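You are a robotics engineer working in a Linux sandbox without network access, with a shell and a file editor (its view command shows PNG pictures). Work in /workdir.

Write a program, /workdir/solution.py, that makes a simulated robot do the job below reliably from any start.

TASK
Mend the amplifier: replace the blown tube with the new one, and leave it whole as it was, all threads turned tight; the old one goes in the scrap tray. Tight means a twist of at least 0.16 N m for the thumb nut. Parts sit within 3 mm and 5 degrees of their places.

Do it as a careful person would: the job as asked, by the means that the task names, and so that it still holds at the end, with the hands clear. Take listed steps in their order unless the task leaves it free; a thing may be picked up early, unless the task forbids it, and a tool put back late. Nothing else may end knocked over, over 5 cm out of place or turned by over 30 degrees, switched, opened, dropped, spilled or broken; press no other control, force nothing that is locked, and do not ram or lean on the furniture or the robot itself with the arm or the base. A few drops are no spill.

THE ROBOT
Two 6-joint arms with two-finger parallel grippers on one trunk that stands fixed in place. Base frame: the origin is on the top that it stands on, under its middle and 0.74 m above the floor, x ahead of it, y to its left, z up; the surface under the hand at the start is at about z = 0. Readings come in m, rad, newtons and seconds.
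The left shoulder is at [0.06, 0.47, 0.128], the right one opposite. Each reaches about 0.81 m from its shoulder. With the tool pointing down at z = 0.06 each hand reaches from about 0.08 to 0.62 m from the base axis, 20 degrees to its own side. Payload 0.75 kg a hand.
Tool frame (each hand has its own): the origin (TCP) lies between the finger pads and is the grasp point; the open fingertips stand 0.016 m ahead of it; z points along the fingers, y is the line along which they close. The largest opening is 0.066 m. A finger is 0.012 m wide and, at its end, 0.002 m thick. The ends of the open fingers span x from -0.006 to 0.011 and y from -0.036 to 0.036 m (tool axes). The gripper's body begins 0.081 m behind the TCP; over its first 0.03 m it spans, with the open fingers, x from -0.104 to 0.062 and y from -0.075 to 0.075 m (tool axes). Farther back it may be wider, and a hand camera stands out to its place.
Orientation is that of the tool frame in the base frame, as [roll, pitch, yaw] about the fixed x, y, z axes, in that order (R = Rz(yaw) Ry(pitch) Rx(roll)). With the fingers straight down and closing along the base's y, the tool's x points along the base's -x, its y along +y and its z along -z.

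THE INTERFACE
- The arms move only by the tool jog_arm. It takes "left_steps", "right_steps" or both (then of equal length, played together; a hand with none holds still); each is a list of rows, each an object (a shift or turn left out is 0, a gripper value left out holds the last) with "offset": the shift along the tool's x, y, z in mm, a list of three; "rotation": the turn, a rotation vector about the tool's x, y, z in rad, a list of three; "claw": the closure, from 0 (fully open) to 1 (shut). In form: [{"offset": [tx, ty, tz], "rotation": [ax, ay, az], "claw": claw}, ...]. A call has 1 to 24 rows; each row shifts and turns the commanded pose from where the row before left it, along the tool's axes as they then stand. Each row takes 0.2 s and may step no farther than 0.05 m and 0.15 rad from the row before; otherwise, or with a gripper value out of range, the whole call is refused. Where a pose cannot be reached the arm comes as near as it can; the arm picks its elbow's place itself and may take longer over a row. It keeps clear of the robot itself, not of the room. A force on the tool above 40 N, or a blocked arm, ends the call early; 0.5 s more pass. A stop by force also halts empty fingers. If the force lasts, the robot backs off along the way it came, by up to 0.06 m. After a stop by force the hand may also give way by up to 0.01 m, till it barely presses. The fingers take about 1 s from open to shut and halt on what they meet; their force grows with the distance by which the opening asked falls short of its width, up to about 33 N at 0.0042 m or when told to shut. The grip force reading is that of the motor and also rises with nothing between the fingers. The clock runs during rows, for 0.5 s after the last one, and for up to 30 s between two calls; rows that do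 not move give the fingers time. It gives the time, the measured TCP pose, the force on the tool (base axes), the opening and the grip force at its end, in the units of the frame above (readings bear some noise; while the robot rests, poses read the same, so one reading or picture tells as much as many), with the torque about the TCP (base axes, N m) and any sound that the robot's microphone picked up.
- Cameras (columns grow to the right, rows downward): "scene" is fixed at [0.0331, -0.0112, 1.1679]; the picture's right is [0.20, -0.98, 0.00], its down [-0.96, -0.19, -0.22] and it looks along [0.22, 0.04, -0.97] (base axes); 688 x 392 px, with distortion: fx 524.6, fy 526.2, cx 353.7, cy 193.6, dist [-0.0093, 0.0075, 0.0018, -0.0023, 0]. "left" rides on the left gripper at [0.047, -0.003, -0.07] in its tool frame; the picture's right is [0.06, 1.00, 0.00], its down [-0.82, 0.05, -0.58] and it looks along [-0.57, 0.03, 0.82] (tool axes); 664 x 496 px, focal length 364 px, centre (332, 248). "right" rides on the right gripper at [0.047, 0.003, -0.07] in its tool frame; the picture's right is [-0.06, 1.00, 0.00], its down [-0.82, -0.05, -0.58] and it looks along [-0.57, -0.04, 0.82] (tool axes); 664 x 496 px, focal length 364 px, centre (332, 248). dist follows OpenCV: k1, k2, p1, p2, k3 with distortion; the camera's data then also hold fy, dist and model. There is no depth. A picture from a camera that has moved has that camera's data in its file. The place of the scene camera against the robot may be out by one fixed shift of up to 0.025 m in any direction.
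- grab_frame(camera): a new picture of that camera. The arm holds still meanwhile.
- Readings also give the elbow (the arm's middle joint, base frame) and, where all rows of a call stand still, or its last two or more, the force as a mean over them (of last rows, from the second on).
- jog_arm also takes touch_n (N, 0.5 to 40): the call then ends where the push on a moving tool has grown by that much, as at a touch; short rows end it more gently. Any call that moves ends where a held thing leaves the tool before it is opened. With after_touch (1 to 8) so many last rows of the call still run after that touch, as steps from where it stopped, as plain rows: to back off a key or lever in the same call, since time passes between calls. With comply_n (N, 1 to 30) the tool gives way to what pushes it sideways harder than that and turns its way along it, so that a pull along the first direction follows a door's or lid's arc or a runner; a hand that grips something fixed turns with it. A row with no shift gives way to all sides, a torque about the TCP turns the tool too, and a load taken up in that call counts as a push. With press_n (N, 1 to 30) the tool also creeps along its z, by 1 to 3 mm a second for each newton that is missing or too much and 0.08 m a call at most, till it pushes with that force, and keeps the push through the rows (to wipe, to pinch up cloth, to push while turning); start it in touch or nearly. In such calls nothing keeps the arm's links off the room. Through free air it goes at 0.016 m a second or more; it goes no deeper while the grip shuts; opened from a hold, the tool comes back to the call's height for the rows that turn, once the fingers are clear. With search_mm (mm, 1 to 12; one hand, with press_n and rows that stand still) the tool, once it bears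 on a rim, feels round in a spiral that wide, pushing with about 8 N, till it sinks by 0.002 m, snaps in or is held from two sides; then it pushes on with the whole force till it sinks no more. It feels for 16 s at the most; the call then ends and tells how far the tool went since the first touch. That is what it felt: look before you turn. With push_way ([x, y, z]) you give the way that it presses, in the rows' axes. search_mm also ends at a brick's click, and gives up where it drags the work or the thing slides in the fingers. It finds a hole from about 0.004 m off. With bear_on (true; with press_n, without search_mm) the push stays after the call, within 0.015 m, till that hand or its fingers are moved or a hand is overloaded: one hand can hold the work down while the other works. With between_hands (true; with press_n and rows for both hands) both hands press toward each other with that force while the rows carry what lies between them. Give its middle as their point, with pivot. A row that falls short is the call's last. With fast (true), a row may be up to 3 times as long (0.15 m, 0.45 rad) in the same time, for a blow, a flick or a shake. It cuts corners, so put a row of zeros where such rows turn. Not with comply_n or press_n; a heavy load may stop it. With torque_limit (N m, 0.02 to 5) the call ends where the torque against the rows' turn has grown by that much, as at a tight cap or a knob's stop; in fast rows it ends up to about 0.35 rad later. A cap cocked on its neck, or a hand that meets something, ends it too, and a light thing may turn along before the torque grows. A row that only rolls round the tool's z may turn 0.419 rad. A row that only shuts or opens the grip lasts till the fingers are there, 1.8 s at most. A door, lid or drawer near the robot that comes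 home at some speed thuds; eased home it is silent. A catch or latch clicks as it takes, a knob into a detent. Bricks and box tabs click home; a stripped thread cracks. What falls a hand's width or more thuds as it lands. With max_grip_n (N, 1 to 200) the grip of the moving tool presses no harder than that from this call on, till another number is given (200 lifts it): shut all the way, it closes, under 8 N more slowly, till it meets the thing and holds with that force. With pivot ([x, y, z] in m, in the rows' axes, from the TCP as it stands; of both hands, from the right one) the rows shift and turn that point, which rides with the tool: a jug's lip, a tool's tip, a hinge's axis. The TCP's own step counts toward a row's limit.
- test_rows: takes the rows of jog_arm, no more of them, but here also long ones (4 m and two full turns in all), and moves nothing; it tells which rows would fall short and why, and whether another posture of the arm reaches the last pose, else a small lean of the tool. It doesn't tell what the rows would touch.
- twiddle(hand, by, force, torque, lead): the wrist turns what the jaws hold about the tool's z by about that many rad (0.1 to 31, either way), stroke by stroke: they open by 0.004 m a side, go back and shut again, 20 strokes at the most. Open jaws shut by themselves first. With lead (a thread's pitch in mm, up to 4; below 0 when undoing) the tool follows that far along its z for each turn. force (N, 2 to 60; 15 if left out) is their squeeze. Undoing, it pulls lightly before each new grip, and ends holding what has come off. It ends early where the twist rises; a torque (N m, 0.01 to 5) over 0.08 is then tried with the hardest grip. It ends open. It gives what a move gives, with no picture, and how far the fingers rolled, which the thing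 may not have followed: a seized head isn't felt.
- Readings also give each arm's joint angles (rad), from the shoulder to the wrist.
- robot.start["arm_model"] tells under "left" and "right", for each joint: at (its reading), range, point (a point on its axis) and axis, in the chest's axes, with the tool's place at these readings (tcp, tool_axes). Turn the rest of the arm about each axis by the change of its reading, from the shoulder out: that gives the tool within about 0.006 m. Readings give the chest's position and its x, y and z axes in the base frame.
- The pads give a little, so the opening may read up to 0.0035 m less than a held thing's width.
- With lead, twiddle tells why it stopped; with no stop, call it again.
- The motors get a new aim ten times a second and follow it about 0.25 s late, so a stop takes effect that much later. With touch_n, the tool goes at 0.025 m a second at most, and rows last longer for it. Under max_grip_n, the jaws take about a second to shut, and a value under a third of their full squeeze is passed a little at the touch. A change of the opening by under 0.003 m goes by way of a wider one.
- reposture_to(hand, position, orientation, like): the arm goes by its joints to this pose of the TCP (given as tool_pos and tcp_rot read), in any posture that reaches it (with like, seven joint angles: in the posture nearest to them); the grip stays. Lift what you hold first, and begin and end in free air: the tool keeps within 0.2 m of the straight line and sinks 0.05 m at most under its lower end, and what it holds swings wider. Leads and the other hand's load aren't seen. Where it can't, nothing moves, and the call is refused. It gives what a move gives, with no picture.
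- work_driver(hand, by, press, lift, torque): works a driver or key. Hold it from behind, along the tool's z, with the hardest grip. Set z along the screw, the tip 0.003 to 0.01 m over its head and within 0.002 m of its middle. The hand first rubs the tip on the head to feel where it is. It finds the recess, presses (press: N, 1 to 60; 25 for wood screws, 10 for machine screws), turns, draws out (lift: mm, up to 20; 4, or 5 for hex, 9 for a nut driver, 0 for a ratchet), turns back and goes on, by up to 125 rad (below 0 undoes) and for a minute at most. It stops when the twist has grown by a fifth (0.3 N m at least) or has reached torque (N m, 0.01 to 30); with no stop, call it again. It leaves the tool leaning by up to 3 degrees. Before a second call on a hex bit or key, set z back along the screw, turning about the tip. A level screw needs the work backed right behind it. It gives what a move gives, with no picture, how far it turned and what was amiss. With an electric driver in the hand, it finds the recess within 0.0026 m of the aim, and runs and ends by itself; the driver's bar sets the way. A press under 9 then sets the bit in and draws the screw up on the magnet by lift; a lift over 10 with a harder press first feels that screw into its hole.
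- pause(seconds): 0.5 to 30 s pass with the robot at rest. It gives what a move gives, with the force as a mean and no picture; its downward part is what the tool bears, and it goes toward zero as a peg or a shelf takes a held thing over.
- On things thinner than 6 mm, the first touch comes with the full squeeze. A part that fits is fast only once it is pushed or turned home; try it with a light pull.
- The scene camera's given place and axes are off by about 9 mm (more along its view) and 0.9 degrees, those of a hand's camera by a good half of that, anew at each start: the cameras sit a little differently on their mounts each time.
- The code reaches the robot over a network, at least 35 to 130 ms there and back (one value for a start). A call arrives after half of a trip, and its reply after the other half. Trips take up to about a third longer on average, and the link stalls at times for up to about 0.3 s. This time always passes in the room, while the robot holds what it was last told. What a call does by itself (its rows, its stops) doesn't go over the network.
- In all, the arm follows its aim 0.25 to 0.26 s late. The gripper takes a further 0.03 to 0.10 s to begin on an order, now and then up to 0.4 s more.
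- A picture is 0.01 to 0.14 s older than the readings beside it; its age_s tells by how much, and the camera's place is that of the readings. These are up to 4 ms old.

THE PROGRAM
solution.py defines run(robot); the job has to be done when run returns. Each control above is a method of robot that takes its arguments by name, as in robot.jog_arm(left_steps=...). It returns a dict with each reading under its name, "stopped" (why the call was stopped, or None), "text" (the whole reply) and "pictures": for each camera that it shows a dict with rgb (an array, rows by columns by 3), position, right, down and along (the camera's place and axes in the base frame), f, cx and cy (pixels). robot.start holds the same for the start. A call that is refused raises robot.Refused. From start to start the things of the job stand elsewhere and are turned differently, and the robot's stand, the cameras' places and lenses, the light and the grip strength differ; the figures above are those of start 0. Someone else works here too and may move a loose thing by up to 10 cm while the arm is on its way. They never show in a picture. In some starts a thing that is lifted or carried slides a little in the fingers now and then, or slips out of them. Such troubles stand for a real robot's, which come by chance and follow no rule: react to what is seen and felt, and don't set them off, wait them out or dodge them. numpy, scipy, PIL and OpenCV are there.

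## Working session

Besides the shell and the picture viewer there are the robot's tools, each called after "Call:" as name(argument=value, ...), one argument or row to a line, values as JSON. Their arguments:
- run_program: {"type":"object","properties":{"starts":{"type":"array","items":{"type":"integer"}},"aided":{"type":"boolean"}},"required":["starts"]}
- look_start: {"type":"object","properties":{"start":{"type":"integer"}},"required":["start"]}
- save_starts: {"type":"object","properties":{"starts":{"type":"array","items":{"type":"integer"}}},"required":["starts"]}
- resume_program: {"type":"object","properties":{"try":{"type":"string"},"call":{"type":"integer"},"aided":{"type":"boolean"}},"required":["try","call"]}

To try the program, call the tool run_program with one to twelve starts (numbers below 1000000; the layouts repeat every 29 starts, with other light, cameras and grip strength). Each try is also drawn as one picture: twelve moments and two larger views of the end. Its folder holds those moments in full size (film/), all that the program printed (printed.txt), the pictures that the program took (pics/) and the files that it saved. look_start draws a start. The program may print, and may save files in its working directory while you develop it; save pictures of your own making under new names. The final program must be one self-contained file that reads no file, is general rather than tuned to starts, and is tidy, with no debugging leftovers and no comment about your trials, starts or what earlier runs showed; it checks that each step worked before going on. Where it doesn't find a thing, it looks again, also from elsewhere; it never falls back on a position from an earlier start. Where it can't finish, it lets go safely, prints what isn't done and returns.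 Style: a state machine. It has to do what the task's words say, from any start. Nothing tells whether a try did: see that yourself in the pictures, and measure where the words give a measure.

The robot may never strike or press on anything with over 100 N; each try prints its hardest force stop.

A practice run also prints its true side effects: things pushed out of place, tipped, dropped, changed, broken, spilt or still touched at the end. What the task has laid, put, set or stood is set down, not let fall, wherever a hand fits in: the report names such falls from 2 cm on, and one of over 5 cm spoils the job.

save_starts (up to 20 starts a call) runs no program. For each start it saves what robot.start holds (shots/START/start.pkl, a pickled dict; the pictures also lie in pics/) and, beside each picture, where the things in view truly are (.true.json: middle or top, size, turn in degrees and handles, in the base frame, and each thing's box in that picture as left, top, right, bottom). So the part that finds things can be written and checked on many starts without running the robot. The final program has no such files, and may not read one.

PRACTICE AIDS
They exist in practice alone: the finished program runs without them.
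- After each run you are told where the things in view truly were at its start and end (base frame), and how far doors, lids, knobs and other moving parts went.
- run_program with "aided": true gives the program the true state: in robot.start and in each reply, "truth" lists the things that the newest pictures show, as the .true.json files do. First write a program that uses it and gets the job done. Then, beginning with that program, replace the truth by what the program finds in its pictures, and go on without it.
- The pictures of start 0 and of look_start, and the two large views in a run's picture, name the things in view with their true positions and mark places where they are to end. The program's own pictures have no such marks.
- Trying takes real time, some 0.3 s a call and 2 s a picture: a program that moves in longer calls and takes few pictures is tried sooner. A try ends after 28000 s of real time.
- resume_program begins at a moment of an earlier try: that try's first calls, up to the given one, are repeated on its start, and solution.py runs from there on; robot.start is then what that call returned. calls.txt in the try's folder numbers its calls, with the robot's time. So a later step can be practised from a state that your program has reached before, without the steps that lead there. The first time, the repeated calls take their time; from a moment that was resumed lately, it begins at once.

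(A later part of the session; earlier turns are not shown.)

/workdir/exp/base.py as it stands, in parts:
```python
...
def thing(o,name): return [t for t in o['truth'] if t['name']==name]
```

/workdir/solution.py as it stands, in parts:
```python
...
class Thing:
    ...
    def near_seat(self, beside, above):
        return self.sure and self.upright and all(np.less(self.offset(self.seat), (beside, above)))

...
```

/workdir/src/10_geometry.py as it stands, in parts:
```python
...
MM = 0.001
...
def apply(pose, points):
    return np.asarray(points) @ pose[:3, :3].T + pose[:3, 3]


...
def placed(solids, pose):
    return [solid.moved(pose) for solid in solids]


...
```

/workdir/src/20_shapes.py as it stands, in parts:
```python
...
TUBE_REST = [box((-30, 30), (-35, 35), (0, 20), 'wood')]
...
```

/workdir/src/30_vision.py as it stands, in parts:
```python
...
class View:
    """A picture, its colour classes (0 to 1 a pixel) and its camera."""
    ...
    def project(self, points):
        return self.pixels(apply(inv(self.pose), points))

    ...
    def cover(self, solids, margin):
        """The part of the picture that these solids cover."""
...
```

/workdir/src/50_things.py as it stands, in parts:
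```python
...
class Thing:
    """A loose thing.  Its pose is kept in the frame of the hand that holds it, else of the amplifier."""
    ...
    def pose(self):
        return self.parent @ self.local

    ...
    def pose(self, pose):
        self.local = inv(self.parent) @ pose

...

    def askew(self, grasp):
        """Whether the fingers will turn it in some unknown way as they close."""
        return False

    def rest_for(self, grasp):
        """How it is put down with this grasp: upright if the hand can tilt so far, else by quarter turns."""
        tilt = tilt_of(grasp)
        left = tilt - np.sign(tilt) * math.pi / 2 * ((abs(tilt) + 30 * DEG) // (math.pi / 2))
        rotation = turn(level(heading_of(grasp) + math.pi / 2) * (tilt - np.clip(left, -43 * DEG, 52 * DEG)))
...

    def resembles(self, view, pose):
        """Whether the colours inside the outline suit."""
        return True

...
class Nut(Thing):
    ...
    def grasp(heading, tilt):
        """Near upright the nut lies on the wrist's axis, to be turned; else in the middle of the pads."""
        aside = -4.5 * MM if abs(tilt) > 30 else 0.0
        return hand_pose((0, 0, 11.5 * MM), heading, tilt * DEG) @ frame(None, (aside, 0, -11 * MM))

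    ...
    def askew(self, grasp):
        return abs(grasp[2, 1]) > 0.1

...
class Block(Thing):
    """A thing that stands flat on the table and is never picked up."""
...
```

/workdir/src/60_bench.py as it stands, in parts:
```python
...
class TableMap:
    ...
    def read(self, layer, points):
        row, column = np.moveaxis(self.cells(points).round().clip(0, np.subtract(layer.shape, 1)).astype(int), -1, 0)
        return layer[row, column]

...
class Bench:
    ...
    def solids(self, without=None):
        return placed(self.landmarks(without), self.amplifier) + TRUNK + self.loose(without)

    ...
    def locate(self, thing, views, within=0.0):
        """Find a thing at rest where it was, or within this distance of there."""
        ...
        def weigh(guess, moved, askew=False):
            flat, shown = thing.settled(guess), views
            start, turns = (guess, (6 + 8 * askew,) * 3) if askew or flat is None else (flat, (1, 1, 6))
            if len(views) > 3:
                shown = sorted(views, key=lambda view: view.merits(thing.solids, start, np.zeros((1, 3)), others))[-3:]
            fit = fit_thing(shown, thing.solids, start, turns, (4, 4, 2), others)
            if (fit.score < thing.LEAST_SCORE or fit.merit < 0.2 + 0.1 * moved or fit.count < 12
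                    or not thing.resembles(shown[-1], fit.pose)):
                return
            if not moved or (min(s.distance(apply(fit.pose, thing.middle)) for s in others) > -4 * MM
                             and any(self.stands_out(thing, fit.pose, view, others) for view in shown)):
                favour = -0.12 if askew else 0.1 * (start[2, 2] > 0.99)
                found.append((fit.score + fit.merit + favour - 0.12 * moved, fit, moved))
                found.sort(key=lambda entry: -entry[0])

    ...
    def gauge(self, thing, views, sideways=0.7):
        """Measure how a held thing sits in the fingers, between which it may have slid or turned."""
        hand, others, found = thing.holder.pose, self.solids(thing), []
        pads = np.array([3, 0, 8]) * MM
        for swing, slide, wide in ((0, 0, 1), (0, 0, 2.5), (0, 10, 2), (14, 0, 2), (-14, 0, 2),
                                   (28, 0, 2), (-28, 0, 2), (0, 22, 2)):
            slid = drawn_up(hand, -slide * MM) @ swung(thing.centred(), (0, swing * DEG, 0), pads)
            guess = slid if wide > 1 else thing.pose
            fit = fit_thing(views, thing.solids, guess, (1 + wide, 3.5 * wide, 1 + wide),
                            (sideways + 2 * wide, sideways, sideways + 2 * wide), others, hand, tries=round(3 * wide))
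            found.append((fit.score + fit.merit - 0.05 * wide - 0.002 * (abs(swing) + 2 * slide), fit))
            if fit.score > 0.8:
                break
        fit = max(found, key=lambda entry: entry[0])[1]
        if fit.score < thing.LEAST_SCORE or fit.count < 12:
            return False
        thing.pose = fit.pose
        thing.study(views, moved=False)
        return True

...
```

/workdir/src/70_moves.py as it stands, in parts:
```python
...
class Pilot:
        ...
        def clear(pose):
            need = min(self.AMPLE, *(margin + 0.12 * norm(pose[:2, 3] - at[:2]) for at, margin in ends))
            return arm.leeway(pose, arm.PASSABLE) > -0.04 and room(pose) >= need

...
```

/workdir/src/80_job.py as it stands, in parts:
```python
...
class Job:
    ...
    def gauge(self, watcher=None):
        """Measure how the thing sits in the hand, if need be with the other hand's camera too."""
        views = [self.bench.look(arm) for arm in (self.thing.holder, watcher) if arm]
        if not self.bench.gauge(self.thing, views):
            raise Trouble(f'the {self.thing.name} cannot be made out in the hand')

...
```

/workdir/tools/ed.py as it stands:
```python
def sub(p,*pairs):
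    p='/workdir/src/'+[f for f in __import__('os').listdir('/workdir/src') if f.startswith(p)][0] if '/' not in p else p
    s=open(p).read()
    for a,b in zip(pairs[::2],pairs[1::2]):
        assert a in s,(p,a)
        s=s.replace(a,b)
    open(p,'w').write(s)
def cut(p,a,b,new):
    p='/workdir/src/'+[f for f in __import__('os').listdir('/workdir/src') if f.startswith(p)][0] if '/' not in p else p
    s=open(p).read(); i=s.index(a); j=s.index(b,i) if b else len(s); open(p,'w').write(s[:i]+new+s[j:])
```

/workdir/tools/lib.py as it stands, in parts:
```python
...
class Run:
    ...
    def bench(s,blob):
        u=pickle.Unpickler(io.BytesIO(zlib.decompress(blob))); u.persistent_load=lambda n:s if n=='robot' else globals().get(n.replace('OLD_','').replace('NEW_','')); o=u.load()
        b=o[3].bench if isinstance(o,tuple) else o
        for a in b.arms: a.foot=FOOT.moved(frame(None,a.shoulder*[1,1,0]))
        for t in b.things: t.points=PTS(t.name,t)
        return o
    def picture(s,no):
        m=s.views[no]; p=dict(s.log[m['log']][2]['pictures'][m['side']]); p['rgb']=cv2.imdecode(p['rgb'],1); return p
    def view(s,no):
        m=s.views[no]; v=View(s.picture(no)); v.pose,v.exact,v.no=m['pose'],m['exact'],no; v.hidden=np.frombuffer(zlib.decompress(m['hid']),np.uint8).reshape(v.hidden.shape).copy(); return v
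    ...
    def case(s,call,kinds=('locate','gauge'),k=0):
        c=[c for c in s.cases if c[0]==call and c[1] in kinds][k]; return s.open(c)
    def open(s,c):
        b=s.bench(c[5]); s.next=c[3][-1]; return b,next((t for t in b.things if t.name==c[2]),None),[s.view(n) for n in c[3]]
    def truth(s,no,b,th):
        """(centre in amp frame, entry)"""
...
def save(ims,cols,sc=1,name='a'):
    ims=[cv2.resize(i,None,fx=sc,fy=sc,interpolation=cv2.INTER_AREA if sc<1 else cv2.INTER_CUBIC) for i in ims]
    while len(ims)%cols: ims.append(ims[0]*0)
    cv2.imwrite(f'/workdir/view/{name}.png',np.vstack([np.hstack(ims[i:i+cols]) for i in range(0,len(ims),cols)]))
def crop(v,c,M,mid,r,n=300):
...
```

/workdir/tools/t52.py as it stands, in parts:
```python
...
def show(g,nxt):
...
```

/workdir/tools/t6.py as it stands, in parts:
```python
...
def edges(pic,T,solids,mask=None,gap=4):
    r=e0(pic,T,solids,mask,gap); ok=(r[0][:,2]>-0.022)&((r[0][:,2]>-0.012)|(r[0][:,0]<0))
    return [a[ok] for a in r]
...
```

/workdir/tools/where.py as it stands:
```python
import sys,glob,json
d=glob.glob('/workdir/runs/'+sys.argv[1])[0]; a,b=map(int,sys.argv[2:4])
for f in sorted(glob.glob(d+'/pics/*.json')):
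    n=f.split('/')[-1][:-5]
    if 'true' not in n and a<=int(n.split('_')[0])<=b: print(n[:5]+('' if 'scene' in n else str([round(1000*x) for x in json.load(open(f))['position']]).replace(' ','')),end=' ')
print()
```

Call:
run_program(
  starts=[2051,2052,2053],
  aided=true,
)

```text
start 2051: the program ran to its end; ended at 945 s after 491 calls; force stops 0; side effects: none; picture: runs/043_start2051/film.png
truly, at the start (base frame, m): tube cage middle [0.247, -0.08, 0.123], turned -90.0 degrees; rectifier tube middle [0.247, -0.136, 0.102], turned -90.0 degrees; new tube middle [0.212, 0.268, 0.043], turned -105.0 degrees; thumb nut middle [0.247, 0.046, 0.068], turned -90.0 degrees; thumb nut middle [0.247, -0.206, 0.068], turned -90.0 degrees; blown tube middle [0.247, -0.08, 0.102], turned -90.0 degrees; scrap tray inside top [0.342, 0.155, 0.004], turned -90.0 degrees; tube amplifier middle [0.281, -0.08, 0.062], turned -90.0 degrees; tube rest middle [0.197, 0.145, 0.01], turned -90.0 degrees; scrap tray middle [0.342, 0.155, 0.016], turned -90.0 degrees; amplifier leaflet middle [0.53, -0.126, 0.133], turned -97.0 degrees
truly, at the end (base frame, m): tube cage middle [0.247, -0.081, 0.123], turned -90.0 degrees; rectifier tube middle [0.247, -0.136, 0.102], turned -90.0 degrees; new tube middle [0.247, -0.08, 0.102], turned -90.0 degrees; thumb nut middle [0.247, 0.046, 0.067], turned -106.0 degrees; thumb nut middle [0.247, -0.206, 0.067], turned -112.0 degrees; blown tube middle [0.324, 0.142, 0.02], turned -73.0 degrees; scrap tray inside top [0.342, 0.155, 0.004], turned -90.0 degrees; tuner washer middle [0.288, 0.505, 0.016], turned 90.0 degrees; tuner washer middle [0.288, 0.545, 0.016], turned 90.0 degrees; tuner nut middle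 [0.326, 0.505, 0.012], turned 90.0 degrees; tuner nut middle [0.326, 0.545, 0.012], turned 90.0 degrees; peg board middle [0.307, 0.565, 0.01], turned -90.0 degrees; gold pole piece middle [0.249, -0.666, 0.017], turned 90.0 degrees; silver pole piece middle [0.285, -0.666, 0.017], turned 90.0 degrees; bass neck middle [0.417, 0.566, 0.016], turned -90.0 degrees; bass tuner middle [0.315, 0.687, 0.027], turned -90.0 degrees
The amplifier is mended and the blown tube is in the scrap tray.

start 2052: the program ran to its end; ended at 909 s after 478 calls; force stops 0; side effects: none; picture: runs/043_start2052/film.png
truly, at the start (base frame, m): tube cage middle [0.147, -0.08, 0.123], turned -90.0 degrees; new tube middle [0.095, 0.251, 0.043], turned 166.0 degrees; thumb nut middle [0.147, -0.206, 0.068], turned -90.0 degrees; blown tube middle [0.147, -0.08, 0.102], turned -90.0 degrees; scrap tray inside top [0.242, 0.155, 0.004], turned -90.0 degrees; amplifier leaflet middle [0.419, -0.138, 0.133], turned -80.0 degrees; tube amplifier middle [0.181, -0.08, 0.062], turned -90.0 degrees; scrap tray middle [0.242, 0.155, 0.016], turned -90.0 degrees; tube rest middle [0.097, 0.145, 0.01], turned -90.0 degrees
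truly, at the end (base frame, m): tube cage middle [0.147, -0.08, 0.123], turned -90.0 degrees; new tube middle [0.147, -0.08, 0.102], turned -90.0 degrees; thumb nut middle [0.147, 0.046, 0.067], turned -125.0 degrees; thumb nut middle [0.147, -0.206, 0.067], turned -109.0 degrees; blown tube middle [0.244, 0.162, 0.02], turned -79.0 degrees; scrap tray inside top [0.242, 0.155, 0.004], turned -90.0 degrees; tuner washer middle [0.188, 0.505, 0.016], turned 90.0 degrees; tuner nut middle [0.226, 0.505, 0.012], turned 90.0 degrees; tuner washer middle [0.188, 0.545, 0.016], turned 90.0 degrees; tuner nut middle [0.226, 0.545, 0.012], turned 90.0 degrees; peg board middle [0.207, 0.565, 0.01], turned -90.0 degrees; bass neck middle [0.317, 0.566, 0.016], turned -90.0 degrees; silver pole piece middle [0.185, -0.666, 0.017], turned 90.0 degrees; bass neck leaflet middle [0.49, 0.56, 0.133], turned -90.0 degrees; bass tuner middle [0.215, 0.687, 0.027], turned -90.0 degrees; pole holder middle [0.167, -0.73, 0.007], turned -90.0 degrees
The amplifier is mended and the blown tube is in the scrap tray.

start 2053: the program ran to its end; ended at 1006 s after 545 calls; force stops 0; side effects: none; picture: runs/043_start2053/film.png
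truly, at the start (base frame, m): tube cage middle [0.247, -0.18, 0.123], turned -90.0 degrees; rectifier tube middle [0.247, -0.236, 0.102], turned -90.0 degrees; new tube middle [0.122, 0.033, 0.043], turned 84.0 degrees; thumb nut middle [0.247, -0.054, 0.068], turned -90.0 degrees; thumb nut middle [0.247, -0.306, 0.068], turned -90.0 degrees; blown tube middle [0.247, -0.18, 0.102], turned -90.0 degrees; scrap tray inside top [0.342, 0.055, 0.004], turned -90.0 degrees; tuner washer middle [0.288, 0.445, 0.016], turned 90.0 degrees; tube amplifier middle [0.281, -0.18, 0.062], turned -90.0 degrees; tuner nut middle [0.326, 0.445, 0.012], turned 90.0 degrees; tuner washer middle [0.288, 0.405, 0.016], turned 90.0 degrees; peg board middle [0.307, 0.465, 0.01], turned -90.0 degrees; tuner nut middle [0.326, 0.405, 0.012], turned 90.0 degrees; bass neck middle [0.417, 0.466, 0.016], turned -90.0 degrees; bass tuner middle [0.315, 0.587, 0.027], turned -90.0 degrees; bass tuner middle [0.315, 0.641, 0.027], turned -90.0 degrees
truly, at the end (base frame, m): tube cage middle [0.247, -0.18, 0.123], turned -90.0 degrees; rectifier tube middle [0.247, -0.236, 0.102], turned -90.0 degrees; new tube middle [0.247, -0.18, 0.102], turned -92.0 degrees; thumb nut middle [0.247, -0.054, 0.067], turned 175.0 degrees; thumb nut middle [0.247, -0.306, 0.067], turned -113.0 degrees; blown tube middle [0.338, 0.061, 0.02], turned -89.0 degrees; scrap tray inside top [0.342, 0.055, 0.004], turned -90.0 degrees; tuner washer middle [0.288, 0.405, 0.016], turned 90.0 degrees; peg board middle [0.307, 0.465, 0.01], turned -90.0 degrees; tuner nut middle [0.326, 0.405, 0.012], turned 90.0 degrees; bass neck middle [0.417, 0.466, 0.016], turned -90.0 degrees; tube amplifier middle [0.281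, -0.18, 0.062], turned -90.0 degrees; gold pole piece middle [0.249, -0.766, 0.017], turned 90.0 degrees; silver pole piece middle [0.285, -0.766, 0.017], turned 90.0 degrees; bass neck leaflet middle [0.591, 0.46, 0.133], turned -90.0 degrees
The amplifier is mended and the blown tube is in the scrap tray.
```

```bash
cd /workdir; cp old/final_v13.py solution.py; for s in 2051 2052 2053; do echo $s; sed -n '/=== .* start_nut/,$p' runs/043_start$s/dev.txt | grep -E '===|gauge|locate|!!!' | sed -E 's/ thumb nut//; s/ +/ /g; s/ \[.*//; s/=== #[0-9]+ /\n/; s/ f[0-9]+//; s/(gauge|locate) (left|right): //; s/ ok//' | tr '\n' ' ' | fold -w 220; echo; done
```

```text
2051
 start_nut right #331 1.00/0.57 n53 of1 #333 0.87/0.41 n46 of1 #340 0.88/0.41 n46 of1  wind_nut right #344 0.95/0.52 n72 of1  wind_nut right #353 0.99/0.58 n74 of1  tighten_nut right #361 0.92/0.58 n69 of1 #402 0.87/0.71
 n62 of1  pick left #406 0.93/0.80 n65 of1 #413 1.00/0.84 n45 of1  start_nut left #415 0.98/0.66 n48 of1 #420 1.00/0.39 n50 of1 #428 0.78/0.37 n39 of8  wind_nut left #432 0.89/0.56 n64 of1  wind_nut left #442 0.81/0.53 n
58 of1  tighten_nut left #451 0.82/0.48 n59 of1 #490 0.85/0.51 n60 of1  finish None 
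2052
 start_nut right #315 1.00/0.62 n54 of1 #317 0.96/0.56 n52 of1 #324 0.93/0.48 n50 of1  wind_nut right #328 0.93/0.65 n70 of1  wind_nut right #338 0.92/0.59 n71 of1  tighten_nut right #347 0.82/0.61 n63 of1 #388 0.90/0.75
 n63 of1  pick left #392 0.90/0.79 n62 of1 #401 1.00/0.85 n44 of1  start_nut left #403 1.00/0.72 n50 of1 #408 1.00/0.60 n51 of1 #416 0.92/0.37 n47 of1  wind_nut left #420 0.93/0.52 n67 of1  wind_nut left #429 0.87/0.41 n
61 of1  tighten_nut left #438 0.83/0.42 n58 of1 #477 0.89/0.61 n62 of1  finish None 
2053
 start_nut right #340 1.00/0.67 n48 of1 #344 1.00/0.57 n48 of1 #346 0.88/0.52 n42 of1 #353 0.98/0.59 n47 of1  wind_nut right #357 0.97/0.68 n70 of1  wind_nut right #370 0.90/0.61 n65 of1  tighten_nut right #379 0.88/0.60
 n63 of1 #416 0.87/0.73 n61 of1  pick left #420 0.90/0.82 n63 of1 #427 1.00/0.84 n43 of1  start_nut left #429 0.94/0.67 n46 of1 #434 0.76/0.33 n37 of8 #437 0.69/0.31 n34 of8 #442 0.73/0.30 n35 of8 #447 0.73/0.31 n35 of8 
#455 0.88/0.29 n43 of1  wind_nut left #459 0.58/0.43 n42 of1  wind_nut left #474 0.74/0.42 n53 of1  tighten_nut left #484 0.58/0.38 n42 of1 #523 0.74/0.43 n53 of1  tighten_nut left #526 0.82/0.48 n58 of1 #544 0.78/0.48 n
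56 of1  finish None 
```

```bash
cd /workdir; cat > tools/t63.py <<'E'
exec(open('/workdir/tools/lib.py').read())
R=Run(sys.argv[1]); top=[]; bot=[]
for call in map(int,sys.argv[2:]):
    b,th,vs=R.case(call); v=vs[-1]
    (b.gauge if th.holder else b.locate)(th,vs)
    c=inv(th.pose)@v.pose; im=crop(v,c,th.solids,th.middle,.02); top.append((255*(im/255)**.75).astype(np.uint8))
    u=v.project(apply(th.pose,np.array([[.008,0,.015],[0,.008,.015],[-.008,0,.015],[0,-.008,.015],[0,-.02,.015],[0,.022,.0]]))).round().astype(int); print(call,[v.image[y,x].round().astype(int).tolist() for x,y in u])
    keep=v.image; v.image=np.dstack([v.maps['brass']*255]*3); bot.append(crop(v,c,[th.solids[0]],th.middle,.02)); v.image=keep
save(top+bot,len(top))
E
python3 tools/t63.py 043_start2053 437 459 484 523 2>&1 | tail; grep -n "^NUT = " -A4 src/20_shapes.py
```

```text
437 [[13, 9, 2], [14, 8, 2], [45, 33, 11], [28, 20, 7], [21, 20, 13], [22, 21, 14]]
459 [[12, 8, 1], [13, 7, 3], [18, 11, 3], [14, 8, 2], [18, 14, 12], [9, 7, 6]]
484 [[17, 13, 4], [15, 9, 2], [14, 8, 0], [14, 8, 2], [15, 13, 9], [13, 12, 7]]
523 [[22, 15, 5], [22, 14, 4], [68, 53, 18], [21, 14, 3], [53, 21, 22], [37, 11, 10]]
42:NUT = [
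43-    lathe([(12.4, 6), (12.4, 15)], 'brass'),
44-    lathe([(6, 0), (6, 6)], 'brass', sides=10),
45-    lathe([(3.15, 15), (3.15, 15.05)], 'black', sides=12),
46-    lathe([(3.15, -0.05), (3.15, 0)], 'black', sides=12),
```

View /workdir/view/a.png

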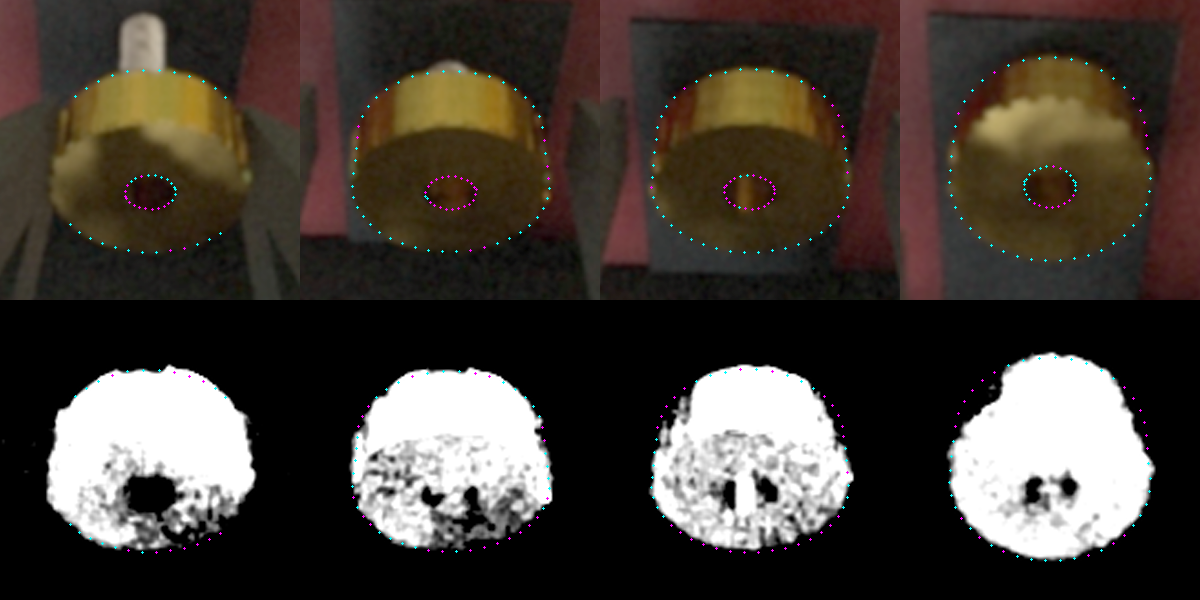

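```bash
cd /workdir; python3 - <<'E'
exec(open('/workdir/tools/ed.py').read())
sub('50','''    def resembles(self, view, pose):
        """Whether the colours inside the outline suit."""
''','''    def least_score(self, view, pose):
        """The share of its outline that has to lie on the picture's edges."""
        return self.LEAST_SCORE

    def resembles(self, view, pose):
        """Whether the colours inside the outline suit."""
''','''    def askew(self, grasp):
        return abs(grasp[2, 1]) > 0.1
''','''    def askew(self, grasp):
        return abs(grasp[2, 1]) > 0.1

    def least_score(self, view, pose):
        """In deep shadow the hole and a part of the rim do not show."""
        shades = view.image[view.cover(placed(self.solids, pose), 0) > view.hidden].max(1)
        return self.LEAST_SCORE - 0.25 * (shades < 30).sum() / (len(shades) + 1)
''')
sub('60','''            if (fit.score < thing.LEAST_SCORE or fit.merit < 0.2 + 0.1 * moved or fit.count < 12
''','''            if (fit.score < thing.least_score(shown[-1], fit.pose) or fit.merit < 0.2 + 0.1 * moved or fit.count < 12
''','''        if fit.score < thing.LEAST_SCORE or fit.count < 12:''','''        if fit.score < thing.least_score(views[0], fit.pose) or fit.count < 12:''')
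E
cat > tools/t64.py <<'E'
# darkened copies
exec(open('/workdir/tools/lib.py').read())
F=[]; _f=fit_thing
def fit_thing(*a,**k): F.append(_f(*a,**k)); return F[-1]
for run,calls in (('043_start2053',(434,437,447,455,459,474,484,523)),('043_start2051',(333,420,428,451)),('043_start2052',(416,438))):
    R=Run(run)
    for call in calls:
        out=[]
        for k in (1,.75,.55,.4):
            b,th,(v0,)=R.case(call); p=R.picture(v0.no); x=p['rgb'].astype(float); p['rgb']=(x*(k+(1-k)*np.minimum(1,x.max(2,keepdims=True)/90))).round().astype(np.uint8)
            v=View(p); v.pose,v.hidden=v0.pose,v0.hidden; F.clear()
            ok=(b.gauge if th.holder else b.locate)(th,[v])
            f=min(F,key=lambda f:norm(f.pose-th.pose)) if ok else max(F,key=lambda f:f.score)
            if k==1: ref=f.pose
            out.append(f"{'ok' if ok else 'NO'} {f.score:.2f}>{th.least_score(v,f.pose):.2f} m{f.merit:.2f} {norm((f.pose-ref)[:3,3])/MM:.1f}mm")
        print(run[-4:],call,'held' if th.holder else 'stud',*out,sep=' | ')
E
python3 tools/t64.py 2>&1 | tail -20
```

```text
2053 | 434 | held | ok 0.73>0.41 m0.33 0.0mm | ok 0.63>0.41 m0.29 0.3mm | ok 0.52>0.40 m0.25 0.1mm | NO 0.43>0.40 m0.24 2.8mm
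2053 | 437 | held | ok 0.69>0.41 m0.31 0.0mm | ok 0.59>0.41 m0.28 0.2mm | ok 0.42>0.41 m0.24 0.2mm | NO 0.35>0.40 m0.24 3.3mm
2053 | 447 | held | ok 0.73>0.41 m0.30 0.0mm | ok 0.52>0.40 m0.25 0.1mm | ok 0.48>0.40 m0.22 0.1mm | NO 0.37>0.40 m0.22 2.6mm
2053 | 455 | held | ok 0.82>0.38 m0.28 0.0mm | ok 0.71>0.38 m0.24 0.2mm | ok 0.54>0.37 m0.23 0.2mm | ok 0.40>0.37 m0.22 0.3mm
2053 | 459 | stud | ok 0.61>0.38 m0.41 0.0mm | ok 0.50>0.37 m0.35 0.5mm | ok 0.39>0.36 m0.29 0.9mm | NO 0.31>0.36 m0.24 0.6mm
2053 | 474 | stud | ok 0.72>0.37 m0.38 0.0mm | ok 0.57>0.35 m0.30 0.0mm | ok 0.43>0.35 m0.22 0.1mm | NO 0.33>0.35 m0.15 0.9mm
2053 | 484 | stud | ok 0.58>0.36 m0.36 0.0mm | ok 0.53>0.36 m0.29 0.5mm | ok 0.46>0.35 m0.24 0.6mm | NO 0.39>0.35 m0.19 0.2mm
2053 | 523 | stud | ok 0.76>0.40 m0.42 0.0mm | ok 0.68>0.38 m0.37 0.1mm | ok 0.60>0.37 m0.31 0.1mm | ok 0.53>0.37 m0.24 0.1mm
2051 | 333 | held | ok 0.87>0.47 m0.42 0.0mm | ok 0.85>0.45 m0.38 0.1mm | ok 0.79>0.44 m0.36 0.2mm | ok 0.74>0.44 m0.34 0.3mm
2051 | 420 | held | ok 1.00>0.42 m0.38 0.0mm | ok 1.00>0.42 m0.33 0.1mm | ok 0.92>0.41 m0.28 0.3mm | ok 0.80>0.41 m0.24 0.5mm
2051 | 428 | held | ok 0.76>0.38 m0.35 0.0mm | ok 0.74>0.38 m0.30 0.2mm | ok 0.64>0.37 m0.24 0.3mm | ok 0.46>0.37 m0.21 0.3mm
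2051 | 451 | stud | ok 0.81>0.37 m0.45 0.0mm | ok 0.74>0.36 m0.40 0.1mm | ok 0.69>0.35 m0.33 0.1mm | ok 0.58>0.35 m0.26 0.2mm
2052 | 416 | held | ok 0.92>0.49 m0.36 0.0mm | ok 0.90>0.45 m0.36 0.0mm | ok 0.90>0.42 m0.35 0.0mm | ok 0.86>0.40 m0.34 0.1mm
2052 | 438 | stud | ok 0.83>0.54 m0.42 0.0mm | ok 0.84>0.54 m0.40 0.0mm | ok 0.80>0.53 m0.38 0.1mm | ok 0.80>0.51 m0.38 0.2mm
```

```bash
cd /workdir; cat > tools/t65.py <<'E'
# logged rejections of nuts replayed with the old and the new limit
import os,re; os.environ['OMP_NUM_THREADS']=os.environ['OPENBLAS_NUM_THREADS']='1'
exec(open('/workdir/tools/lib.py').read()); cv2.setNumThreads(1)
new=Nut.least_score
for d in sorted(glob.glob('/workdir/runs/*/dev.pkl'))[int(sys.argv[1])::2]:
    d=os.path.dirname(d); calls=[int(m[1]) for m in re.finditer(r'#(\d+) +(?:locate|gauge) \w+ thumb nut: (?:FAIL|ok) f\d+ 0\.[345]',open(d+'/dev.txt').read())][:10]
    if not calls: continue
    R=Run(d); out=[]
    for c in R.cases:
        if c[0] not in calls or 'nut' not in c[2]: continue
        res=''
        try:
            for f in (Thing.least_score,new):
                Nut.least_score=f; b,th,vs=R.open(c)
                if not hasattr(b,'tube_rest'): b.tube_rest=Block('tube rest',TUBE_REST,b.left,seated=False); b.things.append(b.tube_rest)
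                ok=b.gauge(th,vs) if c[1]=='gauge' else b.locate(th,vs,.12)
                tc,T=R.truth(c[3][-1],b,th)
                res+='-' if not ok else '?' if T is None else 'Y' if norm(apply(b.amplifier,tc)-th.centre)<.004 else 'X'
        except Exception as e: res='E'
        out.append(f'{c[0]}{c[1][0]}:{res}')
    print(R.name,*out,flush=True)
E
for p in 0 1; do timeout 500 python3 tools/t65.py $p > /tmp/t65_$p.txt 2>&1 & done; wait; cat /tmp/t65_?.txt | grep -E ':-[YX?]' | cut -c1-200; cat /tmp/t65_?.txt | grep -oE '[gl]:[-YX?E]+' | sort | uniq -c; python3 tools/where.py 042_start2052 325 460; grep -c . runs/042_start2052/calls.txt
```

```text
033_start409 72l:-X 78l:YY 318l:YY
033_start406 154l:-- 156l:-- 162l:-- 164l:-- 170l:-- 192l:-- 194l:-X 201l:-- 203l:-- 205l:--
      2 g:--
      1 g:YY
     49 l:--
      2 l:-X
      6 l:XX
     13 l:YY
326_r[146,-124,263] 327_l[-4,112,213] 338_r[145,-125,246] 339_l[-4,112,213] 342_r[145,-125,300] 348_r[168,-265,166] 354_r[167,-266,161] 356_r[144,-270,167] 359_r[146,-271,152] 367_r[145,-271,141] 371_r[145,-270,141] 382_r[146,-270,140] 390_r[146,-271,137] 428_s 431_r[147,-271,164] 453_r[148,-271,166] 458_l[158,97,164] 
537
```

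```bash
cd /workdir; sed -n '/def roll_rows/,$p' src/40_arm.py
```

```text
    def roll_rows(self, angle, spin=0.418):
        count = max(1, math.ceil(abs(angle) / spin))
        self.aim = self.aim + [0, 0, 0, 0, 0, angle]
        return [dict(rotation=[0.0, 0.0, float(angle / count)])] * count

    def move(self, pose, pace=0.035, free=True, **options):
        """Go straight to a pose, leading each joint by its lag, which a free move also learns."""
        goal = self.inverse(pose) - self.offsets()
        if norm(self.forward(goal + self.offsets()) - pose) > 1 * MM:
            raise Trouble(f'the {self.side} hand cannot reach {pose[:3, 3].round(3)}')
        travel = goal - self.joints
        way = np.sign(travel) * (abs(travel) > 1.0e-3)
        ahead = goal + self.lag.lead(way)
        self.play(self.rows_to(ahead, pace) + [{}] + self.rows_to(goal + self.lag.lead(0.3 * way)), **options)
        if free:
            if norm(self.force) > 16 and norm(self.miss(pose)) > 3 * MM:
                self.relax()
                raise Trouble(f'the {self.side} hand has met something')
            self.lag.learn(way, travel, ahead - self.joints)

    def miss(self, pose, point=(0, 0, 0)):
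        """From where a point of the tool is to where it would be at this pose."""
        return apply(pose, point) - apply(self.pose, point)

    def settle(self, pose, within=0.8 * MM, point=(0, 0, 0), tries=4):
        """Move slowly in free air till a point of the tool is in place; heights count half."""
        for _ in range(tries):
            self.move(pose, 0.012)
            if norm(self.miss(pose, point) * [1, 1, 0.5]) < within:
                break

    def relax(self):
        """Stop pushing on whatever the hand touches."""
        self.play(self.rows_to(self.joints + self.lag.lead(0)))

    def lower(self, pose, depth):
        """Go down from a pose in small steps till something bears the hand."""
        for down in np.arange(2.5 * MM, depth, 2.5 * MM):
            before, goal = self.pose[2, 3], raised(pose, -down)
            self.move(goal, 4 * MM, free=False)
            if self.miss(goal)[2] < -2 * MM and before - self.pose[2, 3] < 1.5 * MM and self.force[2] > 3:
                break
        self.relax()

    def press(self, force, **options):
        self.play([{}] * 8, may_stop=True, press_n=force, push_way=(-self.pose[2, :3]).tolist(), **options)

    def rise(self, height, pace=0.015):
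        self.move(self.leaned(raised(self.pose, height)), pace)

    def opening(self, width):
        return dict(claw=float(np.clip(1 - width / self.WIDEST, 0, 1)))

    def open(self, width=WIDEST):
        if self.held:
            self.held.hand_to(None)
        self.play([self.opening(width)])

    def grip(self):
        self.play([dict(claw=1.0), {}], max_grip_n=HARD)

    def stroke(self, back, angle, squeeze, **options):
        """Open a little, roll back, shut on the nut and roll it by an angle."""
        rows = [self.opening(Nut.OPENING)] + self.roll_rows(back) + [{}, dict(claw=1.0)] + self.roll_rows(angle)
        self.play(rows, max_grip_n=squeeze, **options)

    # ---- camera

    def view_of(self, picture):
        view = View(picture)
        self.calibration.age(self.side, self.joints - self.joints_at_picture)
        self.joints_at_picture = self.joints
        view.pose = self.pose @ self.mount()
        return view

    def see_fingers(self, view):
        """Learn the camera's place on the hand from the fingers' outlines."""
        def keep(points):
            return points[:, 2] > np.where(points[:, 0] < 0, -22 * MM, -12 * MM)
        return self.calibration.update(view, finger_solids(self.width), self.mount, 0.65, keep=keep)
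```

```bash
cd /workdir; python3 - <<'E'
exec(open('/workdir/tools/ed.py').read())
sub('50','''        """The share of its outline that has to lie on the picture's edges."""''','''        """The share of its outline that has to lie on the picture's edges where it is expected."""''')
sub('60','''            if (fit.score < thing.least_score(shown[-1], fit.pose) or fit.merit < 0.2 + 0.1 * moved or fit.count < 12
''','''            least = thing.LEAST_SCORE if moved else thing.least_score(shown[-1], fit.pose)
            if (fit.score < least or fit.merit < 0.2 + 0.1 * moved or fit.count < 12
''')
E
for p in 0 1; do timeout 500 python3 tools/t65.py $p > /tmp/t65_$p.txt 2>&1 & done; wait; cat /tmp/t65_?.txt | grep -E ':-[YX?]' | cut -c1-200; cat /tmp/t65_?.txt | grep -oE '[gl]:[-YX?E]+' | sort | uniq -c; tools/build final; diff old/final_v13.py solution.py; awk 'length>120' solution.py | wc -l
```

```text
033_start409 72l:-X 78l:YY 318l:YY
033_start406 154l:-- 156l:-- 162l:-- 164l:-- 170l:-- 192l:-- 194l:-X 201l:-- 203l:-- 205l:--
      2 g:--
      1 g:YY
     49 l:--
      2 l:-X
      6 l:XX
     13 l:YY
1020a1021,1024
>     def least_score(self, view, pose):
>         """The share of its outline that has to lie on the picture's edges where it is expected."""
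>         return self.LEAST_SCORE
> 
1100a1105,1109
>     def least_score(self, view, pose):
>         """In deep shadow the hole and a part of the rim do not show."""
>         shades = view.image[view.cover(placed(self.solids, pose), 0) > view.hidden].max(1)
>         return self.LEAST_SCORE - 0.25 * (shades < 30).sum() / (len(shades) + 1)
> 
1430c1439,1440
<             if (fit.score < thing.LEAST_SCORE or fit.merit < 0.2 + 0.1 * moved or fit.count < 12
---
>             least = thing.LEAST_SCORE if moved else thing.least_score(shown[-1], fit.pose)
>             if (fit.score < least or fit.merit < 0.2 + 0.1 * moved or fit.count < 12
1468c1478
<         if fit.score < thing.LEAST_SCORE or fit.count < 12:
---
>         if fit.score < thing.least_score(views[0], fit.pose) or fit.count < 12:
0
```

```bash
cd /workdir; cat > tools/t66.py <<'E'
exec(open('/workdir/tools/lib.py').read())
F=[]; _f=fit_thing
def fit_thing(*a,**k): F.append(_f(*a,**k)); return F[-1]
ims=[]
for run,call in (('033_start409',72),('033_start406',194)):
    R=Run(run); b,th,vs=R.case(call); F.clear(); before=th.pose; ok=b.locate(th,vs,.12); f=min(F,key=lambda f:norm(f.pose-th.pose)); tc,T=R.truth(vs[-1].no,b,th)
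    print(run,len(vs),f.score,f.merit,th.least_score(vs[-1],f.pose),th.centre/MM,(th.pose-before)[:3,3]/MM,'true',apply(b.amplifier,tc)/MM,T['tilt'],th.pose[2,2])
    ims.append(crop(vs[-1],inv(th.pose)@vs[-1].pose,th.solids,th.middle,.04))
save(ims,2)
E
python3 tools/t66.py 2>&1 | tail -4
```

```text
  File "<string>", line 1454, in locate
  File "<string>", line 1414, in guesses
  File "<string>", line 1332, in floor
AttributeError: 'Bench' object has no attribute 'tube_rest'
```

View /workdir/view/a.png

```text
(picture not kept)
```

```bash
cd /workdir; sed -i "s/^        for t in b.things: t.points=PTS(t.name,t)/        if not hasattr(b,'tube_rest'): b.tube_rest=Block('tube rest',TUBE_REST,b.left,seated=False); b.things.append(b.tube_rest)\n&/" tools/lib.py; python3 tools/t66.py 2>&1 | tail -4
```

```text
033_start409 2 0.5416666666666666 0.4038398 0.5415764139590855 [333.9  50.6   9.7] [ 4.9  7.5 -0.4] true [329.5  42.3  10. ] 50 0.6782440344860734
033_start406 1 0.5357142857142857 0.32803568 0.46701244813278014 [229.4 258.9   9.7] [-0.8 -1.7  0.7] true [371.5   1.6  66. ] 0 0.6822673995362357
```

```bash
cd /workdir; python3 - <<'E'
exec(open('/workdir/tools/ed.py').read())
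sub('50','''picture's edges where it is expected."""''','''picture's edges."""''',
'''        """In deep shadow the hole and a part of the rim do not show."""''','''        """At its stud, in the shadow of the hand and the cage, the hole and a part of the rim may not show."""''',
'''0.25 * (shades < 30).sum() / (len(shades) + 1)''','''0.25 * self.near_seat(0.012, 0.04) * (shades < 30).sum() / (len(shades) + 1)''')
sub('60','''            least = thing.LEAST_SCORE if moved else thing.least_score(shown[-1], fit.pose)
            if (fit.score < least or fit.merit < 0.2 + 0.1 * moved or fit.count < 12
''','''            if (fit.score < thing.least_score(shown[-1], fit.pose) or fit.merit < 0.2 + 0.1 * moved or fit.count < 12
''')
E
for p in 0 1; do timeout 250 python3 tools/t65.py $p > /tmp/t65_$p.txt 2>&1 & done; wait; cat /tmp/t65_?.txt | grep -oE '[gl]:[-YX?E]+' | sort | uniq -c | tr '\n' ' '; python3 tools/t64.py 2>&1 | grep -oE 'ok|NO|Error' | sort | uniq -c; tools/build final; diff old/final_v13.py solution.py; awk 'length>120' solution.py | wc -l; cp solution.py old/final_v14.py; cp -r src old/src_v14; timeout 280 tools/mock2 -r -o 2>&1 | grep -E '!!|LIMIT|Error|Stopped' | head
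```

```text
      2 g:--       1 g:YY      51 l:--       6 l:XX      13 l:YY       6 NO
     50 ok
1020a1021,1024
>     def least_score(self, view, pose):
>         """The share of its outline that has to lie on the picture's edges."""
>         return self.LEAST_SCORE
> 
1100a1105,1109
>     def least_score(self, view, pose):
>         """At its stud, in the shadow of the hand and the cage, the hole and a part of the rim may not show."""
>         shades = view.image[view.cover(placed(self.solids, pose), 0) > view.hidden].max(1)
>         return self.LEAST_SCORE - 0.25 * self.near_seat(0.012, 0.04) * (shades < 30).sum() / (len(shades) + 1)
> 
1430c1439
<             if (fit.score < thing.LEAST_SCORE or fit.merit < 0.2 + 0.1 * moved or fit.count < 12
---
>             if (fit.score < thing.least_score(shown[-1], fit.pose) or fit.merit < 0.2 + 0.1 * moved or fit.count < 12
1468c1477
<         if fit.score < thing.LEAST_SCORE or fit.count < 12:
---
>         if fit.score < thing.least_score(views[0], fit.pose) or fit.count < 12:
0
```

```bash
cd /workdir; tools/build final; cmp solution.py old/final_v14.py && echo final
```

```text
final
```

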